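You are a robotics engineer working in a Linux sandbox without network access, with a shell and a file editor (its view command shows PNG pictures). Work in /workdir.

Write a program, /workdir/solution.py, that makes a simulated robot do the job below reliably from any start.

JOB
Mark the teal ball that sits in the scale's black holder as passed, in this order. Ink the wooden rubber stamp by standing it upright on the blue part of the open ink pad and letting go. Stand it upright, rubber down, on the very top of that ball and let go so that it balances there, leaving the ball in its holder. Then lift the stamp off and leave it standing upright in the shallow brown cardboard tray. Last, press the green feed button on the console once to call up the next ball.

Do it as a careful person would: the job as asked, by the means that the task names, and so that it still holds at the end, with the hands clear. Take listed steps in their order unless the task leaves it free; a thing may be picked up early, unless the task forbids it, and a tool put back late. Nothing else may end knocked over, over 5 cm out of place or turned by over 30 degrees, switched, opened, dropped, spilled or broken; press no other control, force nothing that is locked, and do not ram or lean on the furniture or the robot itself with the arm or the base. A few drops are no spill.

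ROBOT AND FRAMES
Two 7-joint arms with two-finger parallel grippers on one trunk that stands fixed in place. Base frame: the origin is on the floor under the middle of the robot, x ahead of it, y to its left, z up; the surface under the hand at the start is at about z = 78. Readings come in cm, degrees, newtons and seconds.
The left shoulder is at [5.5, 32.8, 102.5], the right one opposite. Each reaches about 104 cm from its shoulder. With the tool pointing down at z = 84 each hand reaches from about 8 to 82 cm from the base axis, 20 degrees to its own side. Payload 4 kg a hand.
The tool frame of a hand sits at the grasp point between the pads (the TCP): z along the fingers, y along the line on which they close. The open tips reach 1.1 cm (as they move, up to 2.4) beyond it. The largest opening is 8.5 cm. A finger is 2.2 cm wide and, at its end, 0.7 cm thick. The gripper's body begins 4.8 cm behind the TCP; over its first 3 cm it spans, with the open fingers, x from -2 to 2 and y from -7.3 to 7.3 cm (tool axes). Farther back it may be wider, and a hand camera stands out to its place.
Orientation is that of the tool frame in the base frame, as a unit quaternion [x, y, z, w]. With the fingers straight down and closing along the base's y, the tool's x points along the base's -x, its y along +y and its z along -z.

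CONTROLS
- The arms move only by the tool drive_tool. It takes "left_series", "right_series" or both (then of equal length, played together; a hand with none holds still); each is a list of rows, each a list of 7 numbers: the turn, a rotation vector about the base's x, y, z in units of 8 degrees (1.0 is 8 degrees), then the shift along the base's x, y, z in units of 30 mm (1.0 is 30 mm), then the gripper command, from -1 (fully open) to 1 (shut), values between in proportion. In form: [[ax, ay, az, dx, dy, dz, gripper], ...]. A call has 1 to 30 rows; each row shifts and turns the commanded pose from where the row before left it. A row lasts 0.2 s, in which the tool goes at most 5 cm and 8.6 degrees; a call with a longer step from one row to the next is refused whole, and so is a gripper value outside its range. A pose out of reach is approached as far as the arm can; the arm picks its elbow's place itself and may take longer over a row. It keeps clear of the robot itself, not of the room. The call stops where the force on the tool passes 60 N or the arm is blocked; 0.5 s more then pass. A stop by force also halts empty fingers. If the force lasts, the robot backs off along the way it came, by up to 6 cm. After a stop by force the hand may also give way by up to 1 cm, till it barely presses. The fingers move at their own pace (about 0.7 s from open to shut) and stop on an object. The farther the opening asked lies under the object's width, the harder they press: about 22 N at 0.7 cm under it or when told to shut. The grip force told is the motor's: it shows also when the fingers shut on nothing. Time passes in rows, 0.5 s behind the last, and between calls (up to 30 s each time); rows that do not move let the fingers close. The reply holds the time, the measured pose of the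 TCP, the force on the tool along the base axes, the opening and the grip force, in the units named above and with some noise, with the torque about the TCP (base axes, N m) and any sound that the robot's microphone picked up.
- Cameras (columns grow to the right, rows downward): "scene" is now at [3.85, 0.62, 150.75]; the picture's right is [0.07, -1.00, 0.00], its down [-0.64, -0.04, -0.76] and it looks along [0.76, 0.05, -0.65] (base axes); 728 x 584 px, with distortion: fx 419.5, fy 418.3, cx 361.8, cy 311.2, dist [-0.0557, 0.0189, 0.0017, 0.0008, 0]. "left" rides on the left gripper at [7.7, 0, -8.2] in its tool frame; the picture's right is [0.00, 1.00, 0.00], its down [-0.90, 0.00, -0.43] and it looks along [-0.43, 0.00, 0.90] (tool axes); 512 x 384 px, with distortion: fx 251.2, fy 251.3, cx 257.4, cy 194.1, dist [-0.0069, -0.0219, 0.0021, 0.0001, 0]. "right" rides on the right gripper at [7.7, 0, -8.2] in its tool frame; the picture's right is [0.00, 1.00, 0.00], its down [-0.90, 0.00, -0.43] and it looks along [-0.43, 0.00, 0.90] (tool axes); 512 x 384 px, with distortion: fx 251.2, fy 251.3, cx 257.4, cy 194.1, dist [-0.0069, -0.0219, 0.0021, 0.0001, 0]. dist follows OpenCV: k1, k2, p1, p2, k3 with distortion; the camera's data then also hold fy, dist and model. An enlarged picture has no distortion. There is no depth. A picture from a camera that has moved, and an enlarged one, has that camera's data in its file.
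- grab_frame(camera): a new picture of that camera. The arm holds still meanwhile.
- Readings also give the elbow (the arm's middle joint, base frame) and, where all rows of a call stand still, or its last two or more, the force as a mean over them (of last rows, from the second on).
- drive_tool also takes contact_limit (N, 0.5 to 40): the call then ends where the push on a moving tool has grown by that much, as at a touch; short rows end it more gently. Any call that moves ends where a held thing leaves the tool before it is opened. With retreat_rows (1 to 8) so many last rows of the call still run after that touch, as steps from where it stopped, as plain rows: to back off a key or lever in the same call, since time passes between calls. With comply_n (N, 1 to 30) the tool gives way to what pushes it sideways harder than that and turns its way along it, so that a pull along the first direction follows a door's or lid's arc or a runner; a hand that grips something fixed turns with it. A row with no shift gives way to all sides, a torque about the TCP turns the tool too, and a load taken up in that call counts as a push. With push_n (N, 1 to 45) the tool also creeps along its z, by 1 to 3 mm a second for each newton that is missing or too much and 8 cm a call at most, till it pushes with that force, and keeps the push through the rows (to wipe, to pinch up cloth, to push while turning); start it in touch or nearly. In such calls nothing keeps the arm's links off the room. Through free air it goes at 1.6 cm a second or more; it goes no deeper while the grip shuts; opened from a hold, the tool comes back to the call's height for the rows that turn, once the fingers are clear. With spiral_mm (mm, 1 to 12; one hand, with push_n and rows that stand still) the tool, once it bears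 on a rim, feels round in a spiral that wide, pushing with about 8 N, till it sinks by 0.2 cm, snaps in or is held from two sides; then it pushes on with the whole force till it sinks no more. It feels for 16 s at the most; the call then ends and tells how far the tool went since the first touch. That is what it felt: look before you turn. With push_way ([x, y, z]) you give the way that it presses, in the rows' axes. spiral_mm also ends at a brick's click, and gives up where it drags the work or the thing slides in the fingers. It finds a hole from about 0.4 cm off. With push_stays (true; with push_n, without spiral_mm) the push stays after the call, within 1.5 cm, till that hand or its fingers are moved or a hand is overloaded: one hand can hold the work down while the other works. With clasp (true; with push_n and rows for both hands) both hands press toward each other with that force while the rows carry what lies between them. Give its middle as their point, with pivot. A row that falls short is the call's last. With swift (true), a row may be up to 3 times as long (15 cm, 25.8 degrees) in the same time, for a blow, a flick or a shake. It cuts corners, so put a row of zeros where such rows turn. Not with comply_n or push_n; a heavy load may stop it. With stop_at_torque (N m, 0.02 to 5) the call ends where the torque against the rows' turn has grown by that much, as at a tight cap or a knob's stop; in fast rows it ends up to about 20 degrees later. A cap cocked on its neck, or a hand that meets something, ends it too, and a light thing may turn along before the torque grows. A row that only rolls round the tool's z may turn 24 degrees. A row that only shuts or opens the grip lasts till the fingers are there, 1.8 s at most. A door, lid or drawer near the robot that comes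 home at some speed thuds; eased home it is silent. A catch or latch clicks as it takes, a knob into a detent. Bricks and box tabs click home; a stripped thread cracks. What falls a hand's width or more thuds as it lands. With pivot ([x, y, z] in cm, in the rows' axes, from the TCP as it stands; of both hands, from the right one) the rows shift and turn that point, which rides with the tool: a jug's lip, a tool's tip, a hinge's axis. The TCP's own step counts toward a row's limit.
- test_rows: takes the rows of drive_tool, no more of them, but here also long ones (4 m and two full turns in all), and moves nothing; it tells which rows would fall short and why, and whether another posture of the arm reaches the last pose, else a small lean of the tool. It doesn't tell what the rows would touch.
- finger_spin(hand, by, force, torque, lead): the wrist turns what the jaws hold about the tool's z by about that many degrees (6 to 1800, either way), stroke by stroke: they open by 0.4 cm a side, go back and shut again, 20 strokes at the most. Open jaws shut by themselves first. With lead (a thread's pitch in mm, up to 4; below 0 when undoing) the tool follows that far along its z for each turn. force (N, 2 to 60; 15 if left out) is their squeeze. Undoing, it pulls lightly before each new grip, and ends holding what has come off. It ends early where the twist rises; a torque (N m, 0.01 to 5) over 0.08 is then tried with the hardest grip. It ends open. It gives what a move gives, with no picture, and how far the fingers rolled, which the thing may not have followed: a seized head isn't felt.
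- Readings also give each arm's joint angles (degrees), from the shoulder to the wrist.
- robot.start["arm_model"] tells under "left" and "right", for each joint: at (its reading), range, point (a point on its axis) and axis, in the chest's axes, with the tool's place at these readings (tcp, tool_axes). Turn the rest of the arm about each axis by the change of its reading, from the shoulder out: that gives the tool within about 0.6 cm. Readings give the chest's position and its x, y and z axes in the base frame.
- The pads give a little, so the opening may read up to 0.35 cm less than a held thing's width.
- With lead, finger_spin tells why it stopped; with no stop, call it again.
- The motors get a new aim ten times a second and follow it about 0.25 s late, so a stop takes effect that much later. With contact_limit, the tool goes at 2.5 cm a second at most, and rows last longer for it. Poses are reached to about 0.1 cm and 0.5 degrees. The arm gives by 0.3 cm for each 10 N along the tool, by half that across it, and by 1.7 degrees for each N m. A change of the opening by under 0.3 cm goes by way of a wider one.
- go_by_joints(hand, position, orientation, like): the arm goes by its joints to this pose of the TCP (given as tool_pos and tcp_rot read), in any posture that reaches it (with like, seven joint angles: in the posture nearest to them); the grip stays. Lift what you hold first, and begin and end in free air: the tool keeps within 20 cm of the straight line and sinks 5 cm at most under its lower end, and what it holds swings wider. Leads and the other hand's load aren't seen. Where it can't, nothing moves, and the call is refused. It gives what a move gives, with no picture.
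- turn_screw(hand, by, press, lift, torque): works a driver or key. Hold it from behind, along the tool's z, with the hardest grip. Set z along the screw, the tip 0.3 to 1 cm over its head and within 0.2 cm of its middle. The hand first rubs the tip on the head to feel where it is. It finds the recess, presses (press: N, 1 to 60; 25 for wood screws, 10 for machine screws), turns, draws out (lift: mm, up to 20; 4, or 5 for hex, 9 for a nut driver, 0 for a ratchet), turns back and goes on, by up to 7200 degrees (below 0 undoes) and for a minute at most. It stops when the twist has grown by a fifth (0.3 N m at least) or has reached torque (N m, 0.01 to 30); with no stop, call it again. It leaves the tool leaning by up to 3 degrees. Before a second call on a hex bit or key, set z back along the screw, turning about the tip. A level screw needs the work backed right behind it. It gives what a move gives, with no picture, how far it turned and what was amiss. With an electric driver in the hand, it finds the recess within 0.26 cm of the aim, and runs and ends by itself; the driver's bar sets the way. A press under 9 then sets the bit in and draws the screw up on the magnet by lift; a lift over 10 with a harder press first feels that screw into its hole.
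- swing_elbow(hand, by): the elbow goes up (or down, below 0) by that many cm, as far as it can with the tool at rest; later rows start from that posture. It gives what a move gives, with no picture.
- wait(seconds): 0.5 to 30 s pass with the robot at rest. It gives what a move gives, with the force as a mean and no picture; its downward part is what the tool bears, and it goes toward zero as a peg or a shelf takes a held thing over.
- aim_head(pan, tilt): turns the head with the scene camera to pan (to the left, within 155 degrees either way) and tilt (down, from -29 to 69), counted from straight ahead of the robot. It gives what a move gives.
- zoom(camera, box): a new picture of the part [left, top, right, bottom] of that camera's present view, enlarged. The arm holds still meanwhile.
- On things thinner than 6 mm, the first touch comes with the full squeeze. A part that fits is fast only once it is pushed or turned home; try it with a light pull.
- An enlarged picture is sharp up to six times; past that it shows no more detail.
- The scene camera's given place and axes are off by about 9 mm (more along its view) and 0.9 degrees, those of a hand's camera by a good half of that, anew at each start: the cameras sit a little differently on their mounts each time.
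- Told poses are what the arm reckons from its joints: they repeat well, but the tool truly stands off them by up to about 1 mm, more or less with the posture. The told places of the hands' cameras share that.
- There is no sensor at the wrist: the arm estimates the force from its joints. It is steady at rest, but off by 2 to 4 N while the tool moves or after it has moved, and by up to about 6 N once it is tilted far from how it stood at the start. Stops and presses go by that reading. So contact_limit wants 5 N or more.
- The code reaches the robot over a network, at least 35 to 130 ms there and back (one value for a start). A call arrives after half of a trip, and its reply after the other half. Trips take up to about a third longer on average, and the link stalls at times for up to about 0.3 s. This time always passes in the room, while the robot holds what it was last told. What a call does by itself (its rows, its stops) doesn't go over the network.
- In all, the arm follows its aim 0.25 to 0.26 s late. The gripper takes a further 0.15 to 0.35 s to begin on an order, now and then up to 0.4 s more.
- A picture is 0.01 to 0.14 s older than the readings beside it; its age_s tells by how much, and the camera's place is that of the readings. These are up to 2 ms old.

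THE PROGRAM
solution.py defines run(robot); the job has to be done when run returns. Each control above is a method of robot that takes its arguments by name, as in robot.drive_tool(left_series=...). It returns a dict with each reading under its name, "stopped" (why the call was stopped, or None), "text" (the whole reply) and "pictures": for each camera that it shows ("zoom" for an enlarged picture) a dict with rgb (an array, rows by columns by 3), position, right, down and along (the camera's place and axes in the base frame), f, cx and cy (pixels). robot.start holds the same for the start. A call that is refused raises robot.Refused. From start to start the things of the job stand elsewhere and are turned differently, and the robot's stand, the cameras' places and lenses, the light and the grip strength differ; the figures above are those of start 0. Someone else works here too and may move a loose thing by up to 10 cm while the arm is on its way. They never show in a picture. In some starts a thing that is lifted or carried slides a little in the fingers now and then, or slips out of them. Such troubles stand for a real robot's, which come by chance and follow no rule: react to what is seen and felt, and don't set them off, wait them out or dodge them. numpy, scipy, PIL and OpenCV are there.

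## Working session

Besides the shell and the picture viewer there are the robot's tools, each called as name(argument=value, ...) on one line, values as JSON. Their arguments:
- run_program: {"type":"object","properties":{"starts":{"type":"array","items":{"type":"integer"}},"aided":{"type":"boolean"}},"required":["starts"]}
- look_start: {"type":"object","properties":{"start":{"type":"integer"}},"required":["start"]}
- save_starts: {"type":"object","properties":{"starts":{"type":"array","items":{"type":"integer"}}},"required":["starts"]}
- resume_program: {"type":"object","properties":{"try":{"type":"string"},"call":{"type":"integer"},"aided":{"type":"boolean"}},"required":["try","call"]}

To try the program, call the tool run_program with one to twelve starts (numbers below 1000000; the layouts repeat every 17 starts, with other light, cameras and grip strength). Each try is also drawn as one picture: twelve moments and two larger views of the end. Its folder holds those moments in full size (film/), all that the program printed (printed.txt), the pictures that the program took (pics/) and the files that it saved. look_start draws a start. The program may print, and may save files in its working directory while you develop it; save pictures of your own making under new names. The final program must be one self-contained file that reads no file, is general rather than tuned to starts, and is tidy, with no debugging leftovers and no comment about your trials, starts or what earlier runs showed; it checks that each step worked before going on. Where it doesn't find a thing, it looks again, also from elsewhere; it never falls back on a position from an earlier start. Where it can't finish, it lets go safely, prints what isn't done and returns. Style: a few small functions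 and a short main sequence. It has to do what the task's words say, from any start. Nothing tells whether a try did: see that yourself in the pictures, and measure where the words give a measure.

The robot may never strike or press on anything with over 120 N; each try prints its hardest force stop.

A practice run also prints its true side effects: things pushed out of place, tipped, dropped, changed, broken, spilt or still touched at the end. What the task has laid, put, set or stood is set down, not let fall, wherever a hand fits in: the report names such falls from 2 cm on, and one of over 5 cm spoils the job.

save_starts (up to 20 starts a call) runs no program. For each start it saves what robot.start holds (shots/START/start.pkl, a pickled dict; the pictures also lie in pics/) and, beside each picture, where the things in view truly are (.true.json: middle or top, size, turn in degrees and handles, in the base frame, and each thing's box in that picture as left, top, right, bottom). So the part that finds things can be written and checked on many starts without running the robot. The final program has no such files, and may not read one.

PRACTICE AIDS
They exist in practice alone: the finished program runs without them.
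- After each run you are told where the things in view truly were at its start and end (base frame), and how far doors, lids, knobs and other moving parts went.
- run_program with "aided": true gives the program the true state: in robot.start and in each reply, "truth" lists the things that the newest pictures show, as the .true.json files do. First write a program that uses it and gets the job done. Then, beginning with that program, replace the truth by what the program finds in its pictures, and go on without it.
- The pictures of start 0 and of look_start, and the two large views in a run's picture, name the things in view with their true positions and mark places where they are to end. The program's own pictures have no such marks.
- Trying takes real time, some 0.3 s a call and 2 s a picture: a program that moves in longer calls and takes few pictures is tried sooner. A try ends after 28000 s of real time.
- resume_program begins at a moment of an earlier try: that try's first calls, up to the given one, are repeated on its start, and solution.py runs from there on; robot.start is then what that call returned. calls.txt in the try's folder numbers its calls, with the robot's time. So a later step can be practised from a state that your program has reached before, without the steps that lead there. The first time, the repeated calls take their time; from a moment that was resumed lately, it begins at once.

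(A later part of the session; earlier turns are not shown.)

```bash
cd /workdir && cat dev/part2.py
```

```text
# ------------------------------------------------------------------- planning

def spin(axis, angles):
    """Turns about one axis, for an array of angles of any shape."""
    return turn(axis, np.reshape(angles, (-1, 1))).reshape(np.shape(angles) + (3, 3))


def link_axes(joints):
    """The axes of the arm's seven links, for any number of postures."""
    angles = np.moveaxis(joints * (1, 1, -1, 1, -1, 1, -1), -1, 0)
    return list(accumulate(map(spin, "zyzyzyz", angles), np.matmul))


class Planner:
    """The right arm's kinematics, and postures and routes that keep it clear of the room."""

    def __init__(self, start):
        model = start["arm_model"]["right"]
        points = np.array(model["point"] + [model["tcp"]]) + start["chest position"]
        axes = link_axes(np.array(model["at"]))
        self.shoulder = np.r_[points[0, :2], points[1, 2]]
        links = np.diff([self.shoulder, *points[[2, 3, 5, 7]]], axis=0)
        self.links = [link @ axes[i] for i, link in zip((1, 2, 3, 6), links)]
        self.limits = np.array(model["range"]).T
        self.ball = None
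        self.random = np.random.default_rng(0)

    def bearing(self, point):
        return np.degrees(np.arctan2(*(point - self.shoulder)[1::-1]))

    def forward(self, joints):
        """Elbow, wrist, tool position and tool axes."""
        axes = link_axes(joints)
        elbow = self.shoulder + axes[1] @ self.links[0] + axes[2] @ self.links[1]
        wrist = elbow + axes[3] @ self.links[2]
        return elbow, wrist, wrist + axes[6] @ self.links[3], axes[6] * (-1, -1, 1)

    def postures(self, tools):
        """Joint angles for tool poses: three places of the elbow, two flips of the wrist."""
        hand = tools[..., :3, :3] * (-1, -1, 1)
        reach = tools[..., :3, 3] - hand @ self.links[3] - self.shoulder
        bends, found = np.arange(180.0, -1, -1), []
        for swivel in (-30, 0, 30):
            arm = self.links[1] + spin("y", bends) @ self.links[2]
            arm = self.links[0] + arm @ spin("z", swivel)
            x, y, z, bend = (np.interp(norm(reach, axis=-1), norm(arm, axis=1), values)
                             for values in (*arm.T, bends))
            out = np.sqrt(np.maximum((reach[..., :2] ** 2).sum(axis=-1) - y ** 2, 0))
            first = np.degrees(np.arctan2(reach[..., 1], reach[..., 0]) - np.arctan2(y, out))
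            second = np.degrees(np.arctan2(out, reach[..., 2]) - np.arctan2(x, z))
            joints = np.stack([first, second, swivel + 0 * bend, bend * (out > 0), x, x, x], -1)
            rest = link_axes(joints)[3].swapaxes(-1, -2) @ hand
            joints[..., 4] = -np.degrees(np.arctan2(rest[..., 1, 2], rest[..., 0, 2]))
            joints[..., 5] = np.degrees(np.arccos(np.clip(rest[..., 2, 2], -1, 1)))
            joints[..., 6] = -np.degrees(np.arctan2(rest[..., 2, 1], -rest[..., 2, 0]))
            found += [joints, joints * (1, 1, 1, 1, 1, -1, 1) + (0, 0, 0, 0, 180, 0, 180)]
        return (np.array(found) + 180) % 360 - 180

    def gaps(self, joints, spheres=HAND):
        """The arm's distance from each obstacle."""
        elbow, wrist, tcp, axes = (a[..., None, :] for a in self.forward(joints))
        centres = np.concatenate([
            self.shoulder + np.array([[0.5], [0.75], [1.0]]) * (elbow - self.shoulder),
            elbow + np.array([[0.25], [0.5], [0.75]]) * (wrist - elbow),
            tcp + spheres[:, :3] @ axes[..., 0, :].swapaxes(-1, -2)], axis=-2)
        radii = np.r_[5.2, 5.2, 7.5, 5, 4.8, 4.8, spheres[:, 3]]
        distances = [norm(centres - self.ball, axis=-1) - BALL_RADIUS]
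        for low, high in (*(STATION + self.ball), *BENCH_AND_ROBOT):
            distances.append(norm(centres - np.clip(centres, low, high), axis=-1))
        return np.stack([(d - radii).min(axis=-1) for d in distances], axis=-1)

    def judge(self, ways, now):
        """For each way, a row of tool poses, its cost and the best posture to begin it in."""
        joints = self.postures(np.array(ways))
        slack = np.concatenate([joints - self.limits[0], self.limits[1] - joints,
                                abs(joints[..., [3, 5]]) - 12], axis=-1)
        room = np.concatenate([self.gaps(joints), slack / 4], axis=-1).min(axis=2)
        costs = (np.maximum(7 - room, 0) ** 2).sum(axis=-1)
        costs += abs(joints[:, :, 0] - now).max(axis=-1) / 20
        costs[(room.min(axis=-1) < 0.7) | (np.ptp(joints, axis=2).max(axis=-1) > 90)] = np.inf
        return costs.min(axis=0), joints[costs.argmin(axis=0), np.arange(len(ways)), 0]

    def route(self, start, goal, spheres):
        """Postures from start to goal: the straight way, or else a detour that stays clear."""
        shares = np.linspace(0, 1, 31)[:, None]
        straight = start + shares * (goal - start)
        bulge = np.minimum(1, np.minimum(shares, 1 - shares) * 3)
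        first, last = self.gaps(straight[[0, -1]], spheres) - 0.3
        wanted = np.minimum(first + 15 * shares, last + 15 * (1 - shares))
        wanted = np.minimum(wanted, [4] + [4] * len(STATION) + [13, 4, 4, 4, 4])
        detours = np.zeros((1, 7))
        for spread in (30, 30, 20, 20, 10, 5, 0):
            routes = np.clip(straight + detours[:, None] * bulge, *self.limits)
            gaps = self.gaps(routes, spheres)
            lack = np.maximum(wanted - gaps, 0).max(axis=-1).sum(axis=-1)
            best = (lack + norm(detours, axis=1) / 30).argmin()
            if lack[best] < 0.3 and (len(detours) == 1 or spread < 20):
                break
            steps = self.random.normal(size=(120, 7)) * (self.random.random((120, 7)) < 0.5)
            detours = detours[best] + spread * np.vstack([np.zeros(7), steps])
        if (gaps[best] < np.minimum(wanted - 1.5, wanted / 2)).any():
            raise Trouble("there is no clear way for the arm")
        return routes[best, [10, 20, 30] if detours[best].any() else [30]]


def entry(tool, distance=10):
    """Where the tool stands before it closes in on a pose, and after it has left it."""
    way = tool[:3, 2] - UP
    return shifted(tool, -distance * way / norm(way))


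def way_in(tool):
    return [entry(tool), entry(tool, 5), tool]


def way_over_ball(tool):
    """A level way in, from far enough back for the camera to see the ball's outline."""
    ahead = tool[:3, 2] * (1, 1, 0) / norm(tool[:2, 2])
    return [shifted(tool, 4 * UP - 20 * ahead), shifted(tool, 2.5 * UP), entry(tool), tool]


def viewpoint(point, axes, distance):
    """The tool pose from which the hand's camera sees a point above the fingers."""
    return pose(point - axes @ (np.array([7.7, 0, -8.2]) + distance * SIGHT_LINE), axes)
```

```bash
cd /workdir && cat dev/part3.py && cat dev/debug.py
```

```text
# ------------------------------------------------------------------ the robot

class Cell:
    """The robot's right hand and cameras, and what they have learnt about the work cell."""

    def __init__(self, robot):
        self.robot, self.reading = robot, robot.start
        self.planner = Planner(robot.start)
        pictures = robot.start["pictures"]
        self.casts = {name: np.median(chroma(data["rgb"]), axis=(0, 1))
                      for name, data in pictures.items()}
        self.mount = inv(self.tool) @ camera_pose(pictures["right"])
        self.correction = np.eye(4)     # the hand camera's true pose in its told one
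        self.sightings = []             # told camera poses, each with the ball as seen from it
        self.places = {}                # where things were last seen
        self.command = OPEN
        self.held = None                # the stamp's pose in the tool frame
        self.way_out = None             # where to draw back to before going elsewhere

    @property
    def tool(self):
        axes = Rotation.from_quat(self.reading["right_tcp_rot"]).as_matrix()
        return pose(self.reading["right_tool_pos"], axes)

    @property
    def joints(self):
        return np.array(self.reading["right_joint angles"])

    @property
    def ball(self):
        return self.planner.ball

    def call(self, control, **arguments):
        """Use a control of the robot, and notice if the stamp has left the fingers."""
        try:
            reply = getattr(self.robot, control)(**arguments)
        except self.robot.Refused as refusal:
            raise Trouble(f"{control} was refused: {refusal}") from None
        self.reading = {**self.reading, "heard": "", **reply}
        if self.held is not None and self.reading["right_width"] < 0.8:
            self.held = None
            raise Trouble("the stamp slipped out of the fingers")
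        return self.reading

    def drive(self, target, step=2.0, **options):
        """Move the tool in a straight line; says whether it was stopped on the way."""
        shift = target[:3, 3] - self.tool[:3, 3]
        swing = Rotation.from_matrix(target[:3, :3] @ self.tool[:3, :3].T).as_rotvec(degrees=True)
        count = int(max(norm(shift) / step, norm(swing) / 4)) + 1
        rows = [[*(swing / 8 / count).tolist(), *(shift / 3 / count).tolist(), self.command]] * count
        return any(self.call("drive_tool", right_series=rows[i:i + 30], **options)["stopped"]
                   for i in range(0, count, 30))

    def move(self, target, step=1.0):
        """Move the tool in a straight line that should be free."""
        self.drive(target, step, contact_limit=15)
        if norm(self.tool[:3, 3] - target[:3, 3]) > 0.8:
            raise Trouble("the hand was stopped on its way")

    def grip(self, command):
        self.command, self.held = command, None
        self.call("drive_tool", right_series=[[0, 0, 0, 0, 0, 0, command]] * 2)

    def draw_back(self):
        if self.way_out is not None:
            target, self.way_out = self.way_out, None
            self.drive(target, 1.5)

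    def travel(self, ways):
        """Go to the beginning of the best of these ways, and give its number."""
        self.draw_back()
        costs, postures = self.planner.judge(ways, self.joints)
        best = int(costs.argmin())
        if costs[best] == np.inf:
            raise Trouble("the arm cannot get there")
        spheres = HAND if self.held is None else np.vstack([HAND, (*apply(self.held, UP), 3.3)])
        for posture in self.planner.route(self.joints, postures[best], spheres):
            self.swing(posture)
        return best

    def swing(self, goal):
        """Go to a posture by the joints, in steps short enough to follow the planned line."""
        start = self.joints
        count = int(np.ceil((abs(goal - start).max() - 0.5) / 45))
        for joints in np.linspace(start, goal, count + 1)[1:]:
            *_, position, axes = self.planner.forward(joints)
            if self.call("go_by_joints", hand="right", position=position.tolist(), like=joints.tolist(),
                         orientation=Rotation.from_matrix(axes).as_quat().tolist())["stopped"]:
                raise Trouble("the arm was stopped on its way")

    def look(self, around=None, radius=0):
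        """A picture from the hand, enlarged round a point if one is given."""
        if around is None:
            data = self.call("grab_frame", camera="right")["pictures"]["right"]
        else:
            lens = self.robot.start["pictures"]["right"]
            size = np.array(lens["rgb"].shape[1::-1])
            x, y, z = apply(inv(self.tool @ self.mount), around)
            half = size / 2 * np.clip(2 * lens["f"] * radius / z / size[1], 0.3, 0.98)
            middle = (lens["cx"], lens["cy"]) + lens["f"] * np.array([x, y]) / z
            middle = np.clip(middle, half + 1, size - half - 1)
            window = np.r_[middle - half, middle + half].round().astype(int).tolist()
            data = self.call("zoom", camera="right", box=window)["pictures"]["zoom"]
        picture = Picture(data, self.casts["right"], self.correction)
        picture.hidden |= picture.draw(finger_parts(self.reading["right_width"]), self.tool)
        return picture

    def look_past_stamp(self):
        picture = self.look()
        if self.held is not None:
            picture.hidden |= grown(picture.draw(STAMP.parts, self.tool @ self.held), 8)
        return picture

    def look_from_head(self):
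        return Picture(self.call("grab_frame", camera="scene")["pictures"]["scene"],
                       self.casts["scene"])

    def hover_over(self, point):
        """Take the hand's camera to where it has a good view of a point."""
        bearing = self.planner.bearing(point)
        self.travel([[viewpoint(point, pointing(bearing + heading, pitch), 40)]
                     for heading in range(-90, 91, 15) for pitch in (35, 50, 65)])

    def find(self, name, detector):
        """Search the bench with both cameras until the hand's camera shows the thing."""
        for offset in (None, (-25, 12, -35), (-25, 48, -35), (-14, 24, -35), (-28, 0, -35)):
            if offset is not None:
                self.hover_over(self.ball + offset)
            found = detector(self.look_past_stamp())
            hint = detector(self.look_from_head()) if found is None else None
            if hint is not None:
                self.hover_over(hint[:3, 3])
                found = detector(self.look_past_stamp())
            if found is not None:
                self.places[name] = found
                return found
        raise Trouble(f"the {name} is not to be seen")

    def place_of(self, thing):
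        """Where a thing was last seen; if that is not known, it is searched for."""
        if self.places.get(thing.name) is None:
            self.find(thing.name, lambda picture: detect(picture, thing, self.ball))
        return self.places[thing.name]

    def follow(self, thing, spread=RESTING):
        """Look whether a thing is still about where it was; gives its pose or None."""
        before = self.places[thing.name]
        picture = self.look(apply(before, 4 * UP), 6) if thing is STAMP else self.look_past_stamp()
        self.places[thing.name] = track(picture, thing, before, spread)
        return self.places[thing.name]

    def sight_ball(self, reach):
        """Measure the ball, and refine its place and the camera's from all such sightings."""
        picture = self.look(self.ball, BALL_RADIUS + reach + 1)
        found = measure_ball(picture, self.ball, reach)
        if found is None:
            return False
        self.sightings.append((picture.pose @ inv(self.correction), apply(inv(picture.pose), found)))

        def misfit(x):
            seen = [apply(told @ nudge(x[:6]), ball * (1 + x[6])) for told, ball in self.sightings]
            return np.r_[np.ravel(seen - x[7:]) / 0.06, x[:6] / 0.4, x[6] / 0.003]

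        x = least_squares(misfit, np.r_[np.zeros(7), found]).x
        self.correction, self.planner.ball = nudge(x[:6]), x[7:]
        return True

    def check_hold(self):
        """Measure how the stamp sits in the fingers now."""
        stamp = self.tool @ self.held
        picture = self.look(apply(stamp, 4 * UP), 5)
        pivot = pose(apply(stamp, KNOB_HEIGHT * UP), self.tool[:3, :3])
        for swing in (0, 20, -20, 45, -45):
            guess = pivot @ pose(rotation=turn("y", swing)) @ inv(pivot) @ stamp
            found = track(picture, STAMP, guess, IN_HAND, pivot)
            if found is not None:
                self.held = inv(self.tool) @ found
                return True
        return False


# ------------------------------------------------------------------ the steps

def get_ready(cell):
    """Find the ball, park the left arm and bring the right one inside the guard."""
    for pan in (None, -25, 25, 0):
        if pan is not None:
            cell.call("aim_head", pan=pan, tilt=35)
        cell.planner.ball = detect_ball(cell.look_from_head())
        if cell.ball is not None:
            break
    else:
        raise Trouble("the teal ball is not to be seen")
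    shift = (PARKED - np.array(cell.reading["left_tool_pos"])) / 3 / 15
    cell.call("drive_tool", left_series=[[0, 0, 0, *shift.tolist(), OPEN]] * 15)
    post = cell.ball[:2] + POST
    if cell.tool[1, 3] < post[1]:
        cell.drive(shifted(cell.tool, (post[0] - 19 - cell.tool[0, 3], 0, 0)), 3)


def calibrate(cell):
    """View the ball from several sides, which fixes both its place and the camera's."""
    for heading, pitch, roll, distance in BALL_VIEWS:
        bearing = cell.planner.bearing(cell.ball) + heading
        cell.travel([[viewpoint(cell.ball, pointing(bearing + h, p, roll), distance)]
                     for h in (0, -8, 8) for p in (pitch, 0.7 * pitch + 6)])
        if not cell.sightings:
            found = detect_ball(cell.look())
            cell.planner.ball = cell.ball if found is None else found
        cell.sight_ball(1.5)
    if len(cell.sightings) < 3:
        raise Trouble("the ball's outline could not be measured")


def spots_on(base, angles):
    return [base @ pose(rotation=turn("z", angle)) for angle in angles]


def pick_up(cell, spots, way=way_in):
    """Take the stamp by its knob, in a grip that can also stand it on one of the spots."""
    for _ in range(5):
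        stamp = cell.place_of(STAMP)
        depth = pose((0, 0, -1.5 if tilt(stamp) > 45 else 0))
        grips = [pose(KNOB_HEIGHT * UP, pointing(heading, pitch)) @ depth
                 for heading in range(0, 360, 15) for pitch in (20, 27, 45, 60, 75, 90)]
        taking, _ = cell.planner.judge([way_in(stamp @ grip) for grip in grips], cell.joints)
        order = np.argsort(taking)[:40]
        ways = [way(spot @ grips[i]) for i in order for spot in spots]
        setting = cell.planner.judge(ways, cell.joints)[0].reshape(len(order), -1).min(axis=1)
        grip = grips[order[(taking[order] + np.minimum(setting, 1e4)).argmin()]]
        cell.travel([way_in(stamp @ grip)])
        if close_on_stamp(cell, grip):
            return
    raise Trouble("the stamp could not be gripped")


def close_on_stamp(cell, grip):
    """Close in on the stamp while watching it, grip it and lift it; says whether that worked."""
    planned = cell.places[STAMP.name] @ grip
    for distance in (4, 0, 0):
        stamp = cell.follow(STAMP, RESTING if tilt(planned @ inv(grip)) < 1 else FREE)
        if stamp is None or norm((stamp @ grip - planned)[:3, 3]) > 2:
            return False
        target = pose((stamp @ grip)[:3, 3], planned[:3, :3])
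        cell.way_out = entry(target)
        if norm((entry(target, distance) - cell.tool)[:3, 3]) > 0.12:
            cell.move(entry(target, distance))
    cell.places[STAMP.name] = None
    cell.grip(SHUT)
    if abs(cell.reading["right_width"] - KNOB_WIDTH) > 0.6:
        cell.grip(OPEN)
        return False
    cell.held = inv(cell.tool) @ stamp
    cell.move(shifted(cell.tool, 1.5 * UP))
    cell.draw_back()
    cell.check_hold()
    return True


def set_down(cell, spot, watch=True):
    """Lower the stamp on to a spot until it touches, let go and draw back."""
    cell.way_out = entry(spot @ inv(cell.held))
    for height in (2.5, 1.0, 1.0):
        cell.move(shifted(spot @ inv(cell.held), height * UP))
        if watch and not cell.check_hold():
            raise Trouble("the stamp cannot be made out in the fingers")
        if height == 1 and norm((cell.tool @ cell.held - spot)[:2, 3]) < 0.12:
            break
    for _ in range(3):
        cell.drive(shifted(spot @ inv(cell.held), -0.7 * UP), 0.07, contact_limit=5)
        if (cell.tool @ cell.held)[2, 3] < spot[2, 3] + 0.3:
            break
    cell.places[STAMP.name] = cell.tool @ cell.held
    cell.places[STAMP.name][2, 3] = spot[2, 3]
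    cell.grip(OPEN)
    cell.draw_back()
    cell.call("wait", seconds=1.5)


def stand_on(cell, thing, angles):
    """Carry the stamp to the pad or the tray, wherever that is by then, and stand it there."""
    if cell.held is None:
        pick_up(cell, spots_on(cell.place_of(thing), angles))
    for _ in range(5):
        base = cell.place_of(thing)
        ways = [way_in(spot @ inv(cell.held)) for spot in spots_on(base, angles)]
        angle = angles[cell.travel(ways)]
        found = cell.follow(thing)
        if found is not None and norm((found - base)[:3, 3]) < 2:
            return set_down(cell, *spots_on(found, [angle]), watch=thing is not TRAY)
    raise Trouble(f"the {thing.name} does not stay in its place")


def ink_stamp(cell):
    stand_on(cell, PAD, (0, 8, -8, 180, 188, 172))
    stamp = cell.follow(STAMP, FREE)
    if stamp is None or tilt(stamp) > 8:
        raise Trouble("the stamp is not standing on the pad")
    picture = cell.look()
    picture.hidden |= grown(picture.draw(STAMP.parts, stamp), 3)
    pad = cell.places[PAD.name] = track(picture, PAD, cell.places[PAD.name], RESTING)
    if pad is None or (abs(apply(inv(pad) @ stamp, STAMP.parts[0])[:, :2]) > PAD_REACH).any():
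        raise Trouble("the stamp is not wholly on the blue")
    cell.places[STAMP.name] = pose((*stamp[:2, 3], PAD_TOP), turn("z", yaw(stamp)))


def mark_ball(cell):
    angles = range(0, 360, 15)
    pick_up(cell, spots_on(pose(cell.ball + BALL_RADIUS * UP), angles), way_over_ball)
    spots = spots_on(pose(cell.ball + BALL_RADIUS * UP), angles)
    spot = spots[cell.travel([way_over_ball(spot @ inv(cell.held)) for spot in spots])]
    if not cell.sight_ball(1.0):
        raise Trouble("the ball is not where it was")
    spot[:3, 3] = cell.ball + BALL_RADIUS * UP
    set_down(cell, spot)
    stamp = cell.follow(STAMP, FREE)
    if stamp is None or tilt(stamp) > 8 or norm((stamp - spot)[:3, 3]) > 0.8:
        raise Trouble("the stamp did not balance on the very top of the ball")


def stow_stamp(cell):
    stamp = cell.places.get(STAMP.name)
    if stamp is not None and stamp[2, 3] > HOLDER_HEIGHT:
        close_on_stamp(cell, pose(KNOB_HEIGHT * UP, stamp[:3, :3].T @ cell.tool[:3, :3]))
    stand_on(cell, TRAY, range(0, 360, 15))
    stamp = cell.places[STAMP.name]
    if not shows_outline(cell.look(apply(stamp, 4 * UP), 7), STAMP, stamp):
        cell.places[STAMP.name] = None
        raise Trouble("the stamp is not standing in the tray")


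def press_feed(cell):
    button = cell.find("feed button", detect_button)[:3, 3]
    bearing = cell.planner.bearing(button)
    tools = [pose(button, pointing(bearing + heading, pitch)) @ pose((1.1, 0, -FINGER_REACH))
             for heading in range(-60, 1, 10) for pitch in (45, 55)]
    tool = tools[cell.travel([way_in(tool) for tool in tools])]
    before = cell.look()
    found = detect_button(before)
    if found is not None:
        tool = shifted(tool, found[:3, 3] - button)
    cell.way_out = cell.tool
    cell.grip(SHUT)
    cell.move(shifted(tool, UP))
    cell.drive(shifted(tool, -UP), 0.08, contact_limit=14)
    clicked = "click" in cell.reading["heard"]
    cell.drive(shifted(tool, 2 * UP))
    cell.draw_back()
    cell.grip(OPEN)
    lit, now = before.masks["green"], cell.look().masks["green"]
    if not clicked and (now & ~grown(lit, 3)).sum() < 0.05 * lit.sum():
        raise Trouble("the feeder did not answer the button")


def let_go_safely(cell):
    """Stand a stamp that is still held on the nearest place that will take it."""
    for thing in (TRAY, PAD):
        with suppress(Trouble):
            if cell.held is not None:
                stand_on(cell, thing, range(0, 360, 15))


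def run(robot):
    cell = Cell(robot)
    steps = [get_ready, calibrate, ink_stamp, mark_ball, stow_stamp, press_feed]
    done = failures = 0
    while done < len(steps) and failures < 8:
        try:
            steps[done](cell)
            done += 1
        except Trouble as trouble:
            print(f"{steps[done].__name__}: {trouble}")
            failures += 1
            if steps[done] is mark_ball:
                done -= 1
            with suppress(Trouble):
                if cell.held is None:
                    cell.grip(OPEN)
                cell.draw_back()
    let_go_safely(cell)
    for step in steps[max(done, 2):]:
        print("Not done:", step.__name__.replace("_", " "))


# ---- DEBUG HOOKS (dev build only)
np.set_printoptions(precision=2, suppress=True, linewidth=220)
import time as _time
_call, _look, _track, _fit, _sight, _run = Cell.call, Cell.look, track, fit, Cell.sight_ball, run
_S = {"n": 0, "truth": {}, "last": None}
def _dcall(self, control, **a):
    _S["n"] += 1
    try:
        return _call(self, control, **a)
    finally:
        r = self.reading; _S["tool"] = self.tool; _S["cast"] = self.casts["right"]
        for t in reversed(r.get("truth") or []): _S["truth"][t["name"]] = t
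        if control not in ("grab_frame", "zoom"):
            g = self.planner.gaps(self.joints) if self.ball is not None else np.zeros(1)
            ex = ("like", np.round(self.joints - a["like"]).astype(int)) if "like" in a else (a.get("contact_limit", ""),)
            print(_S["n"], control[:5], r["time"], self.tool[:3, 3], self.joints.round().astype(int), "gap %.1f@%d" % (g.min(), g.argmin()), "F", r["right_wrist_force"], "w", r["right_width"], *ex, r["stopped"] or "", r.get("heard", ""))
Cell.call = _dcall
def _err(name, f):
    key = {"stamp": "rubber stamp", "ink pad": "ink pad", "tray": "box lid"}[name]
    t = _S["truth"].get(key)
    if f is None or t is None: return ""
    if name == "stamp": return "err %s yaw %.0f/%s tilt %s" % (apply(f, 3.7 * UP) - t["centre"], yaw(f), t.get("yaw"), t.get("tilt"))
    return "err %s yaw %.0f/%s" % (f[:2, 3] - t["top"][:2], yaw(f), t.get("yaw"))
def fit(*a, **k):
    r = _fit(*a, **k); _S["last"] = r
    return r
def track(picture, thing, guess, spread, about=None):
    _S["last"] = None
    f = _track(picture, thing, guess, spread, about); l = _S["last"]
    print("   ", _S["n"], "track", thing.name, "OK" if f is not None else "LOST", "" if l is None else "iou %.2f at %s d %s tilt %.1f" % (l[1], l[0][:3, 3], (l[0] - guess)[:3, 3], tilt(l[0])), _err(thing.name, f))
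    import pickle, zlib
    open("trk_%03d.pkz" % _S["n"], "wb").write(zlib.compress(pickle.dumps(dict(rgb=picture.rgb, lens=picture.lens, pose=picture.pose, hidden=picture.hidden, cast=_S.get("cast"), guess=guess, spread=spread, about=about, thing=thing.name, truth=dict(_S["truth"]), tool=_S.get("tool"), found=f)), 1))
    if l is not None:
        im = picture.rgb[:, :, ::-1].copy(); im[picture.hidden] //= 2
        d = picture.draw(thing.parts, l[0]); im[d & grown(~d, 1)] = (0, 255, 0)
        m = picture.masks[thing.colour]; im[m & grown(~m, 1)] = (0, 0, 255)
        cv2.imwrite("dbg_%03d.jpg" % _S["n"], im)
    return f
_detect = detect
def detect(picture, thing, ball):
    f = _detect(picture, thing, ball)
    print("   ", _S["n"], "detect", thing.name, None if f is None else "%s tilt %.0f" % (f[:3, 3], tilt(f)), _err(thing.name, f))
    return f
def _dsight(self, reach):
    ok = _sight(self, reach); t = _S["truth"].get("soccer ball")
    c = self.correction
    print("   ", _S["n"], "ball", ok, self.ball, "" if t is None else self.ball - t["centre"], "corr", c[:3, 3], Rotation.from_matrix(c[:3, :3]).as_rotvec(degrees=True),
          "res", np.array([norm(apply(a @ c, b) - self.ball) for a, b in self.sightings]))
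    return ok
Cell.sight_ball = _dsight
_so = shows_outline
def shows_outline(picture, thing, frame):
    drawn = picture.draw(thing.parts, frame)
    rim = drawn & grown(~drawn, 1) & ~picture.hidden
    edges = cv2.Canny(cv2.GaussianBlur(picture.rgb, (0, 0), 1.5), 8, 16) > 0
    print("   ", _S["n"], "outline %.2f" % ((grown(edges, 5) & rim).sum() / rim.sum()))
    im = picture.rgb[:, :, ::-1].copy(); im[rim] = (0, 255, 0); im[edges] = (0, 0, 255); cv2.imwrite("dbg_%03d.jpg" % _S["n"], im)
    return _so(picture, thing, frame)
def run(robot):
    import io, sys
    t = _time.process_time(); out = sys.stdout; sys.stdout = buf = io.StringIO()
    try:
        _run(robot)
    finally:
        sys.stdout = out; open("log.txt", "w").write(buf.getvalue())
        print("\n".join(l[:150] for l in buf.getvalue().splitlines() if l and not l[0].isdigit() and l[0] != " "))
        print("cpu %.0f" % (_time.process_time() - t))
```

```bash
cd /workdir && ls runs/009_start3 && cut -c1-190 runs/009_start3/log.txt | tail -n +28 | head -70
```

```text
calls.txt
dbg_029.jpg
dbg_031.jpg
dbg_033.jpg
dbg_037.jpg
film
film.png
log.txt
pics
printed.txt
solution.py
trk_029.pkz
trk_031.pkz
trk_033.pkz
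trk_037.pkz
trk_041.pkz
trk_055.pkz
trk_069.pkz
trk_083.pkz
trk_097.pkz
30 drive 47.1 [ 46.22 -22.61  85.41] [  47   58    1   90 -134  -86   25] gap 5.9@8 F [-1.3, 1.3, 2.6] w 8.52 15  
    31 track stamp OK iou 0.96 at [ 46.6  -24.61  78.02] d [ 0.03 -0.    0.01] tilt 0.1 err [-0.   -0.12  0.02] yaw 83/81.0 tilt 0
32 drive 49.5 [ 46.62 -24.6   82.06] [  45   61    1   92 -133  -82   23] gap 2.6@8 F [-1.1, 1.3, 2.7] w 8.52 15  
    33 track stamp OK iou 0.97 at [ 46.58 -24.6   78.05] d [-0.02  0.02  0.04] tilt 0.1 err [-0.02 -0.1   0.05] yaw 83/81.0 tilt 0
34 drive 51.6 [ 46.64 -24.57  82.12] [  45   61    1   92 -133  -82   23] gap 2.6@8 F [-0.5, -0.6, 5.7] w 1.52   
35 drive 52.8 [ 46.61 -24.53  83.6 ] [  45   59    1   92 -133  -83   24] gap 4.0@8 F [-1.4, 0.5, 2.8] w 1.52 15  
36 drive 54.6 [ 45.72 -19.31  90.51] [  49   54   -1   85 -136  -94   29] gap 11.0@8 F [-3.2, -1.4, 2.6] w 1.52   
    37 track stamp OK iou 0.93 at [ 46.01 -18.51  87.5 ] d [0.31 0.81 1.06] tilt 18.0 err [ 0.11 -0.05  0.12] yaw 80/76.0 tilt 19
38 go_by 56.6 [ 50.28 -19.25  98.14] [  60   54    9   95 -118  -94   19] gap 10.2@4 F [-3.5, 1.5, 2.1] w 1.48 like [-1  0 -1  0  0  0  0]  
39 go_by 58.1 [ 49.72 -13.12  98.53] [  70   56   10  108 -104  -90    9] gap 8.8@9 F [-3.3, 0.9, 2.5] w 1.48 like [0 0 0 0 0 0 0]  
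40 go_by 59.6 [42.28 -6.73 90.05] [ 80  57   1 125 -93 -82   2] gap 3.4@9 F [-2.1, 3.4, 1.0] w 1.48 like [1 0 1 0 0 1 0]  
    41 track ink pad LOST  
    42 detect ink pad None 
    43 detect ink pad None 
44 go_by 61.8 [43.65 -3.91 97.06] [  70   42   -9  115 -100  -83   18] gap 4.5@10 F [-2.6, 2.6, -0.8] w 1.48 like [1 0 1 0 0 0 0]  
45 go_by 63.4 [ 42.35  -4.74 102.18] [  60   30  -19  106 -113  -85   35] gap 4.7@10 F [-3.0, 3.5, -0.1] w 1.48 like [0 0 1 0 0 1 0]  
46 go_by 65.2 [ 36.37  -4.54 103.21] [  49   24  -30   96 -133  -87   51] gap 8.0@10 F [-3.1, 1.3, -1.1] w 1.48 like [0 0 0 0 0 0 0]  
    47 detect ink pad None 
    48 detect ink pad None 
49 go_by 67.7 [ 37.99   8.42 104.16] [  51   32  -32   76 -135  -85   77] gap 8.1@10 F [-3.0, 0.9, -0.6] w 1.48 like [-1  0 -2  0  1 -1 -1]  
50 go_by 69.8 [ 39.87  20.08 106.74] [  53   39  -33   57 -136  -82  103] gap 9.3@10 F [-3.4, 1.9, -0.6] w 1.48 like [-1  0 -3  0  2 -1 -1]  
    51 detect ink pad [49.04 -8.32 79.39] tilt 0 err [ 0.14 -0.02] yaw 157/-24.0
52 go_by 72.7 [52.54  0.04 99.21] [  61   45   -3   78 -120  -83   71] gap 9.5@10 F [-1.9, 1.5, 1.1] w 1.48 like [-1  0 -2  0  1 -1 -1]  
53 go_by 75.1 [51.53 -8.52 97.7 ] [  70   51    9  100 -107  -83   38] gap 8.4@9 F [-3.5, 4.6, 3.1] w 1.48 like [-1  0 -1  0  0 -1  0]  
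54 go_by 77.7 [42.39 -6.83 90.  ] [ 80  57   2 125 -93 -81   2] gap 3.2@9 F [-3.8, 3.3, 0.4] w 1.48 like [1 0 2 0 0 1 0]  
    55 track ink pad LOST  
    56 detect ink pad None 
    57 detect ink pad None 
58 go_by 79.7 [41.96 -9.68 98.27] [  70   46   -8  116 -106  -93   10] gap 6.5@10 F [-3.1, 3.1, 0.7] w 1.48 like [1 0 1 0 0 1 0]  
59 go_by 81.3 [ 39.5  -10.78 101.3 ] [  60   35  -19  105 -120  -96   26] gap 5.6@10 F [-3.2, 1.6, 0.5] w 1.48 like [0 0 1 0 0 0 0]  
60 go_by 83.3 [ 36.35  -4.52 103.18] [  49   25  -30   96 -133  -87   50] gap 8.2@10 F [-2.6, 0.8, 0.6] w 1.48 like [0 0 0 0 0 0 0]  
    61 detect ink pad None 
    62 detect ink pad None 
63 go_by 85.8 [ 37.94   8.44 104.14] [  51   32  -31   77 -135  -85   77] gap 8.0@10 F [-1.5, 0.9, -0.4] w 1.48 like [ 0  0 -1  0  1  0 -1]  
64 go_by 88.0 [ 39.93  20.01 106.77] [  53   39  -33   58 -136  -82  103] gap 9.3@10 F [-4.4, 1.0, -3.2] w 1.52 like [-1  0 -3  1  2  0 -1]  
    65 detect ink pad [49.01 -8.41 79.39] tilt 0 err [ 0.11 -0.11] yaw 157/-24.0
66 go_by 90.7 [41.43  3.12 98.19] [  62   45  -21   80 -121  -96   72] gap 5.9@11 F [-2.9, 3.7, 1.1] w 1.52 like [ 0  0 -1  0  0  0 -1]  
67 go_by 93.2 [43.01 -3.86 96.42] [  70   51   -9  103 -107  -95   39] gap 7.9@9 F [-4.3, 2.4, 1.9] w 1.52 like [0 0 0 0 0 0 0]  
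68 go_by 95.9 [42.43 -6.95 90.01] [ 79  57   1 125 -93 -82   2] gap 3.5@9 F [-4.1, 2.7, 0.5] w 1.52 like [1 0 1 0 0 1 0]  
    69 track ink pad LOST  
    70 detect ink pad None 
    71 detect ink pad None 
72 go_by 98.2 [45.85 -6.38 99.86] [  67   46   -8  110 -100  -94   18] gap 7.6@10 F [-5.1, 2.6, 1.0] w 1.52 like [1 0 1 0 0 1 0]  
73 go_by 99.8 [ 44.08  -8.38 103.96] [  57   35  -19  100 -114  -96   34] gap 6.7@10 F [-3.6, 1.1, 0.6] w 1.52 like [0 0 1 0 0 1 0]  
74 go_by 101.5 [ 36.31  -4.49 103.2 ] [  49   24  -30   96 -133  -87   50] gap 8.0@10 F [-2.9, 2.5, -0.3] w 1.52 like [0 0 0 0 0 0 0]  
    75 detect ink pad None 
    76 detect ink pad None 
77 go_by 104.0 [ 37.96   8.45 104.12] [  52   32  -31   77 -135  -84   77] gap 7.9@10 F [-2.6, 0.7, -0.5] w 1.52 like [ 0  0 -1  0  1  0 -1]  
78 go_by 106.3 [ 39.9   20.07 106.73] [  53   39  -34   58 -135  -82  103] gap 9.7@10 F [-3.2, 1.4, -1.7] w 1.52 like [-2  1 -4  0  3 -1 -1]  
    79 detect ink pad [49.04 -8.36 79.39] tilt 0 err [ 0.14 -0.06] yaw 157/-24.0
80 go_by 108.9 [ 42.3    3.99 104.91] [  59   36  -23   80 -121  -93   75] gap 6.2@10 F [-2.5, 3.1, 1.2] w 1.52 like [0 0 0 0 0 0 0]  
81 go_by 111.4 [ 43.76  -3.1  101.1 ] [  68   42  -12  103 -106  -93   41] gap 5.6@10 F [-4.1, 2.0, 0.9] w 1.52 like [0 0 0 0 0 0 0]  
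82 go_by 114.2 [42.38 -6.96 90.06] [ 79  57   1 126 -92 -82   2] gap 3.5@9 F [-4.0, 4.0, 0.3] w 1.52 like [1 0 1 0 0 1 1]  
    83 track ink pad LOST  
    84 detect ink pad None 
    85 detect ink pad None 
86 go_by 116.3 [42.17 -9.16 97.67] [  70   44   -8  116 -106  -90   18] gap 5.8@10 F [-3.5, 2.9, 1.0] w 1.52 like [1 0 1 0 0 1 0]  
87 go_by 117.9 [ 39.67  -9.69 101.07] [  60   34  -19  106 -120  -93   34] gap 5.3@10 F [-4.5, 0.6, 0.5] w 1.52 like [0 0 0 0 0 0 0]  
88 go_by 119.5 [ 36.35  -4.53 103.25] [  49   24  -30   96 -133  -87   50] gap 8.1@10 F [-2.0, 2.3, -1.0] w 1.52 like [0 0 0 0 0 0 0]  
    89 detect ink pad None 
    90 detect ink pad None 
91 go_by 122.0 [ 37.96   8.47 104.2 ] [  51   32  -31   77 -135  -84   77] gap 8.0@10 F [-3.0, 2.1, -0.3] w 1.52 like [-1  0 -1  0  1  0 -1]  
92 go_by 124.2 [ 39.96  20.04 106.78] [  53   39  -32   58 -136  -82  104] gap 9.3@10 F [-2.5, 0.7, -1.7] w 1.52 like [-1  0 -2  1  1  0 -1]  
    93 detect ink pad [49.02 -8.3  79.39] tilt 0 err [0.12 0.  ] yaw 157/-24.0
94 go_by 127.0 [ 43.28   8.02 101.17] [  62   40  -21   82 -115  -87   70] gap 5.6@11 F [-2.8, 2.5, 0.1] w 1.52 like [0 0 0 0 0 0 0]  
95 go_by 129.5 [44.    1.27 96.67] [  70   46  -11  104 -100  -88   36] gap 6.9@10 F [-3.9, 3.1, 1.2] w 1.52 like [0 0 0 0 0 0 0]  
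96 go_by 132.0 [42.41 -6.88 90.04] [ 79  57   0 125 -92 -82   2] gap 3.7@9 F [-3.5, 3.1, 0.8] w 1.52 like [0 0 0 0 0 1 1]  
    97 track ink pad LOST  
ink_stamp: the ink pad does not stay in its place
    98 detect tray None 
```

```bash
cd /workdir && cut -c1-190 runs/009_start6/log.txt | tail -n +28 | head -60
```

```text
    30 track stamp OK iou 0.92 at [35.67 -6.19 77.99] d [ 0.04 -0.12 -0.  ] tilt 0.0 err [ 0.17 -0.09 -0.01] yaw -178/-175.0 tilt 0
31 drive 50.8 [34.03 -4.93 85.4 ] [  65   58  -27  102 -116  -96    9] gap 5.9@8 F [0.3, 0.0, -3.9] w 8.53 15  
    32 track stamp OK iou 0.94 at [35.64 -6.23 78.  ] d [-0.03 -0.04  0.  ] tilt 0.0 err [ 0.15 -0.13 -0.  ] yaw -177/-175.0 tilt 0
33 drive 53.1 [35.61 -6.22 82.02] [  63   62  -25  103 -114  -92    7] gap 2.5@8 F [-1.3, -1.2, -2.6] w 8.53 15  
    34 track stamp OK iou 0.95 at [35.59 -6.26 78.01] d [-0.06 -0.04  0.01] tilt 0.1 err [ 0.09 -0.16  0.01] yaw -178/-175.0 tilt 0
35 drive 55.3 [35.65 -6.2  82.17] [  63   62  -25  103 -114  -92    7] gap 2.7@8 F [0.4, -0.6, 1.7] w 1.51   
36 drive 56.5 [35.61 -6.18 83.51] [  62   60  -27  104 -114  -93    8] gap 4.0@8 F [-0.1, 1.8, -3.0] w 1.48 15  
37 drive 58.4 [31.42 -2.76 90.47] [  67   54  -29   98 -120 -101   14] gap 4.8@11 F [1.5, -1.8, -3.7] w 1.48   
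    38 track stamp OK iou 0.90 at [31.06 -2.87 87.43] d [-0.31 -0.03  1.13] tilt 9.2 err [ 0.   -0.2   0.29] yaw 173/177.0 tilt 17
ink_stamp: the arm cannot get there
    39 detect tray None 
    40 detect tray [45.87 37.75 78.4 ] tilt 0 err [1.17 1.45] yaw 21/110.0
41 go_by 61.6 [ 41.21   5.53 103.18] [  52   28  -27   89 -126  -76   47] gap 7.2@10 F [-1.1, -1.5, -3.7] w 1.48 like [-1  0 -1  1  1  0 -1]  
42 go_by 64.1 [ 43.63  14.33 112.73] [  46   20  -29   85 -126  -57   80] gap 8.1@10 F [-1.9, -0.6, -2.1] w 1.48 like [-2  0 -3  0  2 -1 -1]  
43 go_by 66.6 [ 33.98  25.57 103.5 ] [  51   29  -33   89 -124  -42  114] gap 7.7@10 F [-1.8, -1.6, -1.1] w 1.48 like [-2  1 -3  0  2 -1 -1]  
    44 detect tray [44.92 36.37 78.4 ] tilt 0 err [0.22 0.07] yaw 20/110.0
45 go_by 69.3 [ 40.96  24.58 102.05] [ 52  34 -32  94 -92 -48  86] gap 8.5@10 F [-1.9, -1.6, -1.2] w 1.48 like [1 0 1 0 0 1 0]  
46 go_by 71.8 [44.42 27.31 98.53] [ 51  44 -32  99 -60 -57  58] gap 10.7@11 F [-2.7, -1.1, -0.7] w 1.48 like [0 0 0 0 0 0 0]  
47 go_by 74.2 [40.63 31.82 89.39] [ 52  59 -29 105 -26 -65  29] gap 9.7@8 F [-3.5, -0.7, -0.1] w 1.48 like [ 1  0  1  0  0  0 -1]  
    48 track tray OK iou 0.98 at [44.9  36.42 78.43] d [-0.02  0.05  0.03] tilt 0.0 err [0.2  0.12] yaw 20/110.0
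49 drive 78.3 [44.56 36.26 83.99] [ 52  68 -26  91 -22 -60  29] gap 4.3@8 F [-2.2, -0.3, 0.0] w 1.48 15  
50 drive 79.5 [44.66 36.48 83.31] [ 52  68 -26  90 -24 -57  30] gap 3.6@8 F [-2.2, -1.6, 6.7] w 1.48 15  
51 drive 81.3 [40.53 31.76 88.7 ] [ 53  61 -28 105 -26 -68  28] gap 8.9@8 F [-4.2, 0.0, -2.7] w 1.48   
52 go_by 82.9 [ 49.88  28.51 100.54] [ 56  57 -24  95 -40 -80  31] gap 9.8@11 F [-3.0, -0.2, -2.3] w 1.48 like [0 0 0 0 0 0 0]  
53 go_by 84.9 [50.66 17.31 98.82] [ 58  56 -26  95 -63 -92  26] gap 7.5@11 F [-2.3, 0.7, -1.0] w 1.51 like [-1  1 -1  0  1 -1  0]  
54 go_by 87.6 [40.13 -1.11 90.41] [  62   57  -28  105 -100 -101   13] gap 7.3@9 F [-2.4, 0.9, -3.0] w 1.51 like [ 1 -1  2  0 -1  2  0]  
    55 track ink pad LOST iou 0.00 at [45.75 -3.94 79.4 ] d [0. 0. 0.] tilt 0.0 
    56 detect ink pad None 
    57 detect ink pad None 
58 go_by 89.9 [41.69 -6.06 95.45] [  56   45  -25   98 -116  -96   30] gap 10.2@11 F [-0.8, 0.4, -3.7] w 1.51 like [1 0 1 0 0 1 0]  
59 go_by 91.5 [ 40.5   -6.66 100.04] [  47   34  -27   90 -130  -93   46] gap 10.2@10 F [-0.4, -0.3, -2.8] w 1.51 like [ 0  0 -1  0  0  0  0]  
60 go_by 93.1 [ 37.74  -2.96 106.83] [  39   23  -31   82 -145  -90   62] gap 10.3@1 F [-2.3, -2.9, -3.6] w 1.51 like [-1  0 -1  0  1 -1 -1]  
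    61 detect ink pad [45.79 -3.98 79.4 ] tilt 0 err [0.29 0.02] yaw 112/-68.0
62 go_by 95.1 [ 37.98  -7.3  101.22] [  47   35  -33   91 -130  -99   45] gap 10.4@10 F [-0.4, -1.7, -1.5] w 1.51 like [0 0 0 0 0 0 0]  
63 go_by 96.7 [39.74 -6.2  96.92] [  54   46  -31   99 -115 -102   30] gap 9.0@11 F [-1.7, -1.2, -3.4] w 1.48 like [ 1 -1  2  0 -1  1  1]  
64 go_by 98.3 [40.14 -1.17 90.39] [  63   57  -27  106 -100 -100   12] gap 7.0@9 F [-0.7, -2.1, -0.8] w 1.51 like [ 2 -1  3  0 -1  2  0]  
    65 track ink pad LOST iou 0.00 at [45.79 -3.98 79.4 ] d [0. 0. 0.] tilt 0.0 
    66 detect ink pad None 
    67 detect ink pad None 
68 go_by 100.6 [43.26 -7.31 95.19] [  51   45  -27   96 -116  -96   30] gap 12.7@11 F [-1.0, 0.2, -1.3] w 1.51 like [1 0 1 0 0 0 0]  
69 go_by 102.5 [ 42.14  -7.54 100.22] [  42   34  -29   88 -131  -93   46] gap 11.8@1 F [0.5, -2.3, -2.4] w 1.51 like [0 0 0 0 0 0 0]  
70 go_by 104.0 [ 37.72  -2.98 106.82] [  39   23  -32   82 -146  -89   62] gap 10.3@1 F [-0.1, -2.5, -3.5] w 1.51 like [-1  0 -2  0  0  0 -1]  
    71 detect ink pad [45.79 -3.98 79.4 ] tilt 0 err [0.29 0.02] yaw 112/-68.0
72 go_by 106.1 [ 41.6   -7.35 102.96] [  44   32  -31   90 -127  -95   46] gap 10.6@10 F [-1.8, -1.3, -2.4] w 0.0 like [0 0 0 0 0 0 0]  thud
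Not done: ink stamp
Not done: mark ball
Not done: stow stamp
Not done: press feed
```

```bash
cd /workdir && cut -c1-190 runs/009_start3/log.txt | tail -n 22; for s in 1 3 6 15; do echo "=== 008 start $s"; grep -n -B7 -A1 "slipped" runs/008_start$s/log.txt | cut -c1-170 | head -24; done
```

```text
86 go_by 116.3 [42.17 -9.16 97.67] [  70   44   -8  116 -106  -90   18] gap 5.8@10 F [-3.5, 2.9, 1.0] w 1.52 like [1 0 1 0 0 1 0]  
87 go_by 117.9 [ 39.67  -9.69 101.07] [  60   34  -19  106 -120  -93   34] gap 5.3@10 F [-4.5, 0.6, 0.5] w 1.52 like [0 0 0 0 0 0 0]  
88 go_by 119.5 [ 36.35  -4.53 103.25] [  49   24  -30   96 -133  -87   50] gap 8.1@10 F [-2.0, 2.3, -1.0] w 1.52 like [0 0 0 0 0 0 0]  
    89 detect ink pad None 
    90 detect ink pad None 
91 go_by 122.0 [ 37.96   8.47 104.2 ] [  51   32  -31   77 -135  -84   77] gap 8.0@10 F [-3.0, 2.1, -0.3] w 1.52 like [-1  0 -1  0  1  0 -1]  
92 go_by 124.2 [ 39.96  20.04 106.78] [  53   39  -32   58 -136  -82  104] gap 9.3@10 F [-2.5, 0.7, -1.7] w 1.52 like [-1  0 -2  1  1  0 -1]  
    93 detect ink pad [49.02 -8.3  79.39] tilt 0 err [0.12 0.  ] yaw 157/-24.0
94 go_by 127.0 [ 43.28   8.02 101.17] [  62   40  -21   82 -115  -87   70] gap 5.6@11 F [-2.8, 2.5, 0.1] w 1.52 like [0 0 0 0 0 0 0]  
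95 go_by 129.5 [44.    1.27 96.67] [  70   46  -11  104 -100  -88   36] gap 6.9@10 F [-3.9, 3.1, 1.2] w 1.52 like [0 0 0 0 0 0 0]  
96 go_by 132.0 [42.41 -6.88 90.04] [ 79  57   0 125 -92 -82   2] gap 3.7@9 F [-3.5, 3.1, 0.8] w 1.52 like [0 0 0 0 0 1 1]  
    97 track ink pad LOST  
ink_stamp: the ink pad does not stay in its place
    98 detect tray None 
    99 detect tray [48.73 33.69 78.39] tilt 0 err [-0.27 -0.01] yaw -12/-102.0
100 go_by 135.4 [ 49.29 -17.13 100.13] [  53   26   -4  120 -104  -67   40] gap 6.8@10 F [-2.8, 2.3, 0.6] w 1.52 like [1 0 1 0 0 0 0]  
101 go_by 138.1 [ 50.04  -6.78 105.19] [  42   15  -15  110 -114  -54   76] gap 10.9@10 F [-3.1, 1.6, 1.8] w 1.52 like [ 0  0  0  0  0  0 -1]  
102 go_by 140.7 [ 36.63  21.54 103.39] [  50   26  -29   94 -125  -40  112] gap 8.0@10 F [-4.3, 3.0, -2.2] w 0.0 like [ 0  0  1  1  0  0 -1] stopped (right hand): the held thing left the too
Not done: ink stamp
Not done: mark ball
Not done: stow stamp
Not done: press feed
=== 008 start 1
61-63 drive 99.7 [44.1   4.86 85.29] [ 60  54 -23 107 -88 -80  23] gap 5.8@8 F [-2.4, 0.9, 1.8] w 8.53 15  
62-    64 track stamp OK iou 0.96 at [44.13  4.83 79.4 ] d [-0.05  0.01  0.03] tilt 0.1 err [ 0.04 -0.06 -0.  ] yaw -175/4.0 tilt 0
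63-65 drive 101.8 [44.09  4.88 85.3 ] [ 60  54 -23 107 -88 -80  23] gap 5.8@8 F [-2.5, 1.0, 2.2] w 2.92   
64-66 drive 102.9 [44.15  4.81 86.85] [ 59  53 -25 107 -89 -81  24] gap 7.3@8 F [-2.4, 2.0, -1.5] w 2.92 15  
65-67 drive 104.7 [38.93  5.88 93.79] [ 64  45 -28 106 -98 -86  31] gap 6.1@9 F [1.3, 1.5, 1.3] w 2.92   
66-    68 track stamp OK iou 0.99 at [38.94  5.75 87.92] d [-0.04 -0.04  0.03] tilt 1.4 err [ 0.07 -0.07  0.01] yaw -176/3.0 tilt 1
67-69 go_by 107.0 [ 51.29  -1.46 106.22] [  59   30   -9   98 -106  -75   58] gap 5.1@10 F [-3.3, 1.0, -0.5] w 0.0 like [ 0  0 -1  0  0  0  0]  
68:mark_ball: the stamp slipped out of the fingers
69-70 drive 108.8 [ 51.31  -1.47 106.24] [  59   30   -9   98 -106  -75   58] gap 5.1@10 F [-3.5, 1.2, -0.1] w 8.53   
=== 008 start 3
55-    57 track stamp OK iou 0.95 at [48.92 -8.35 79.44] d [-0.03  0.    0.02] tilt 0.2 err [ 0.03 -0.15  0.04] yaw 149/149.0 tilt 0
56-58 drive 86.2 [48.88 -8.33 85.32] [  64   60    1   93 -116  -80   27] gap 5.8@8 F [-2.5, 1.6, 2.5] w 2.92   
57-59 drive 87.4 [48.9  -8.34 86.84] [  64   58    1   93 -117  -81   28] gap 7.3@8 F [-5.5, 1.8, 2.7] w 2.92 15  
58-60 drive 89.1 [44.93 -4.23 93.55] [  68   52   -1   89 -121  -90   35] gap 9.1@9 F [-1.8, 1.9, 0.4] w 2.92   
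59-    61 track stamp OK iou 0.97 at [44.93 -4.1  86.75] d [-0.03  0.14 -0.92] tilt 3.8 err [ 0.17 -0.21 -0.26] yaw 148/148.0 tilt 2
60-62 go_by 91.8 [ 54.83  -6.93 110.54] [  48   32  -16   84 -110  -88   63] gap 9.2@10 F [-3.5, 2.5, 0.7] w 2.92 like [0 0 0 0 0 0 0]  
61-63 go_by 94.4 [ 56.91 -17.21 134.97] [  28   12  -29   79 -100  -85   92] gap 12.2@10 F [-2.7, 2.5, 0.8] w 0.0 like [1 0 1 0 0 0 0] stopped (right hand): the held thin
62:mark_ball: the stamp slipped out of the fingers
63-64 drive 96.2 [ 56.9  -17.22 134.97] [  28   12  -29   79 -100  -85   92] gap 12.2@10 F [-3.3, 1.6, 0.7] w 8.48   
=== 008 start 6
55-57 drive 86.4 [45.83 -4.15 85.34] [  68   56    2   91 -123  -78   31] gap 5.8@8 F [-0.9, 0.5, -2.4] w 8.53 15  
56-    58 track stamp OK iou 0.96 at [45.77 -4.15 79.4 ] d [-0.08  0.02  0.02] tilt 0.1 err [ 0.07 -0.06  0.  ] yaw -59/121.0 tilt 0
57-59 drive 88.6 [45.82 -4.13 85.36] [  68   56    1   91 -123  -78   31] gap 5.8@8 F [-1.3, -0.5, -2.9] w 2.91   
58-60 drive 89.8 [45.81 -4.07 86.82] [  68   55    1   91 -123  -79   32] gap 7.3@8 F [-0.7, 0.7, -4.1] w 2.91 15  
59-61 drive 91.6 [42.   -0.49 93.89] [  72   49    0   85 -127  -88   40] gap 6.6@11 F [0.0, -0.1, -3.8] w 2.91   
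60-    62 track stamp OK iou 0.98 at [41.93 -0.48 87.54] d [ 0.04  0.06 -0.39] tilt 2.5 err [ 0.25 -0.18 -0.36] yaw -59/121.0 tilt 1
61-63 go_by 94.1 [ 48.03 -16.13 109.13] [  58   31    7   84 -132  -95   69] gap 5.5@10 F [0.2, -1.2, -2.5] w 0.0 like [-2  0 -3  0  1 -1 -1]  thud
62:mark_ball: the stamp slipped out of the fingers
63-64 drive 96.1 [ 48.01 -16.09 109.12] [  58   31    7   84 -132  -95   69] gap 5.5@10 F [-1.2, -0.6, -2.5] w 8.53   
=== 008 start 15
32-34 drive 52.2 [ 48.6  -23.99  93.21] [  34   41   -3   86 -144  -85   40] gap 9.6@1 F [-0.4, -0.9, -0.5] w 2.92   
33-    35 track stamp OK iou 0.97 at [ 48.71 -24.04  87.38] d [ 0.12 -0.03  0.11] tilt 0.8 err [0.09 0.01 0.18] yaw 91/92.0 tilt 1
34-36 go_by 54.1 [ 49.39 -20.04 100.71] [  37   20   -4  101 -139  -66   45] gap 10.7@1 F [-2.5, 0.1, -0.3] w 2.92 like [-2  0 -2  0  1  0 -1]  
35-37 go_by 55.5 [ 50.43 -16.3  101.57] [  42   16   -3  109 -128  -54   52] gap 10.7@4 F [-1.6, -1.3, -2.2] w 2.92 like [-2  0 -2  0  1  0  0]  
36-38 go_by 57.1 [ 52.9  -11.67  94.42] [  47   28   -2  112 -112  -48   58] gap 8.8@10 F [-4.2, -0.4, -1.8] w 2.92 like [-1  0 -2  0  1 -1 -1]  
37-    39 track ink pad OK iou 0.96 at [ 56.56 -13.11  79.4 ] d [-0.07  0.14 -0.  ] tilt 0.0 err [-0.04  0.09] yaw -15/-13.0
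38-40 drive 59.2 [ 54.19 -12.27  91.96] [  46   31    0  112 -109  -46   54] gap 9.5@4 F [-3.2, -0.1, -1.0] w 0.0 15 stopped in row 4 (right hand): the held thing left th
39:ink_stamp: the stamp slipped out of the fingers
40-41 drive 61.0 [ 54.2  -12.28  91.96] [  46   31    0  112 -109  -46   54] gap 9.5@4 F [-3.0, 0.6, -0.7] w 8.49   
```

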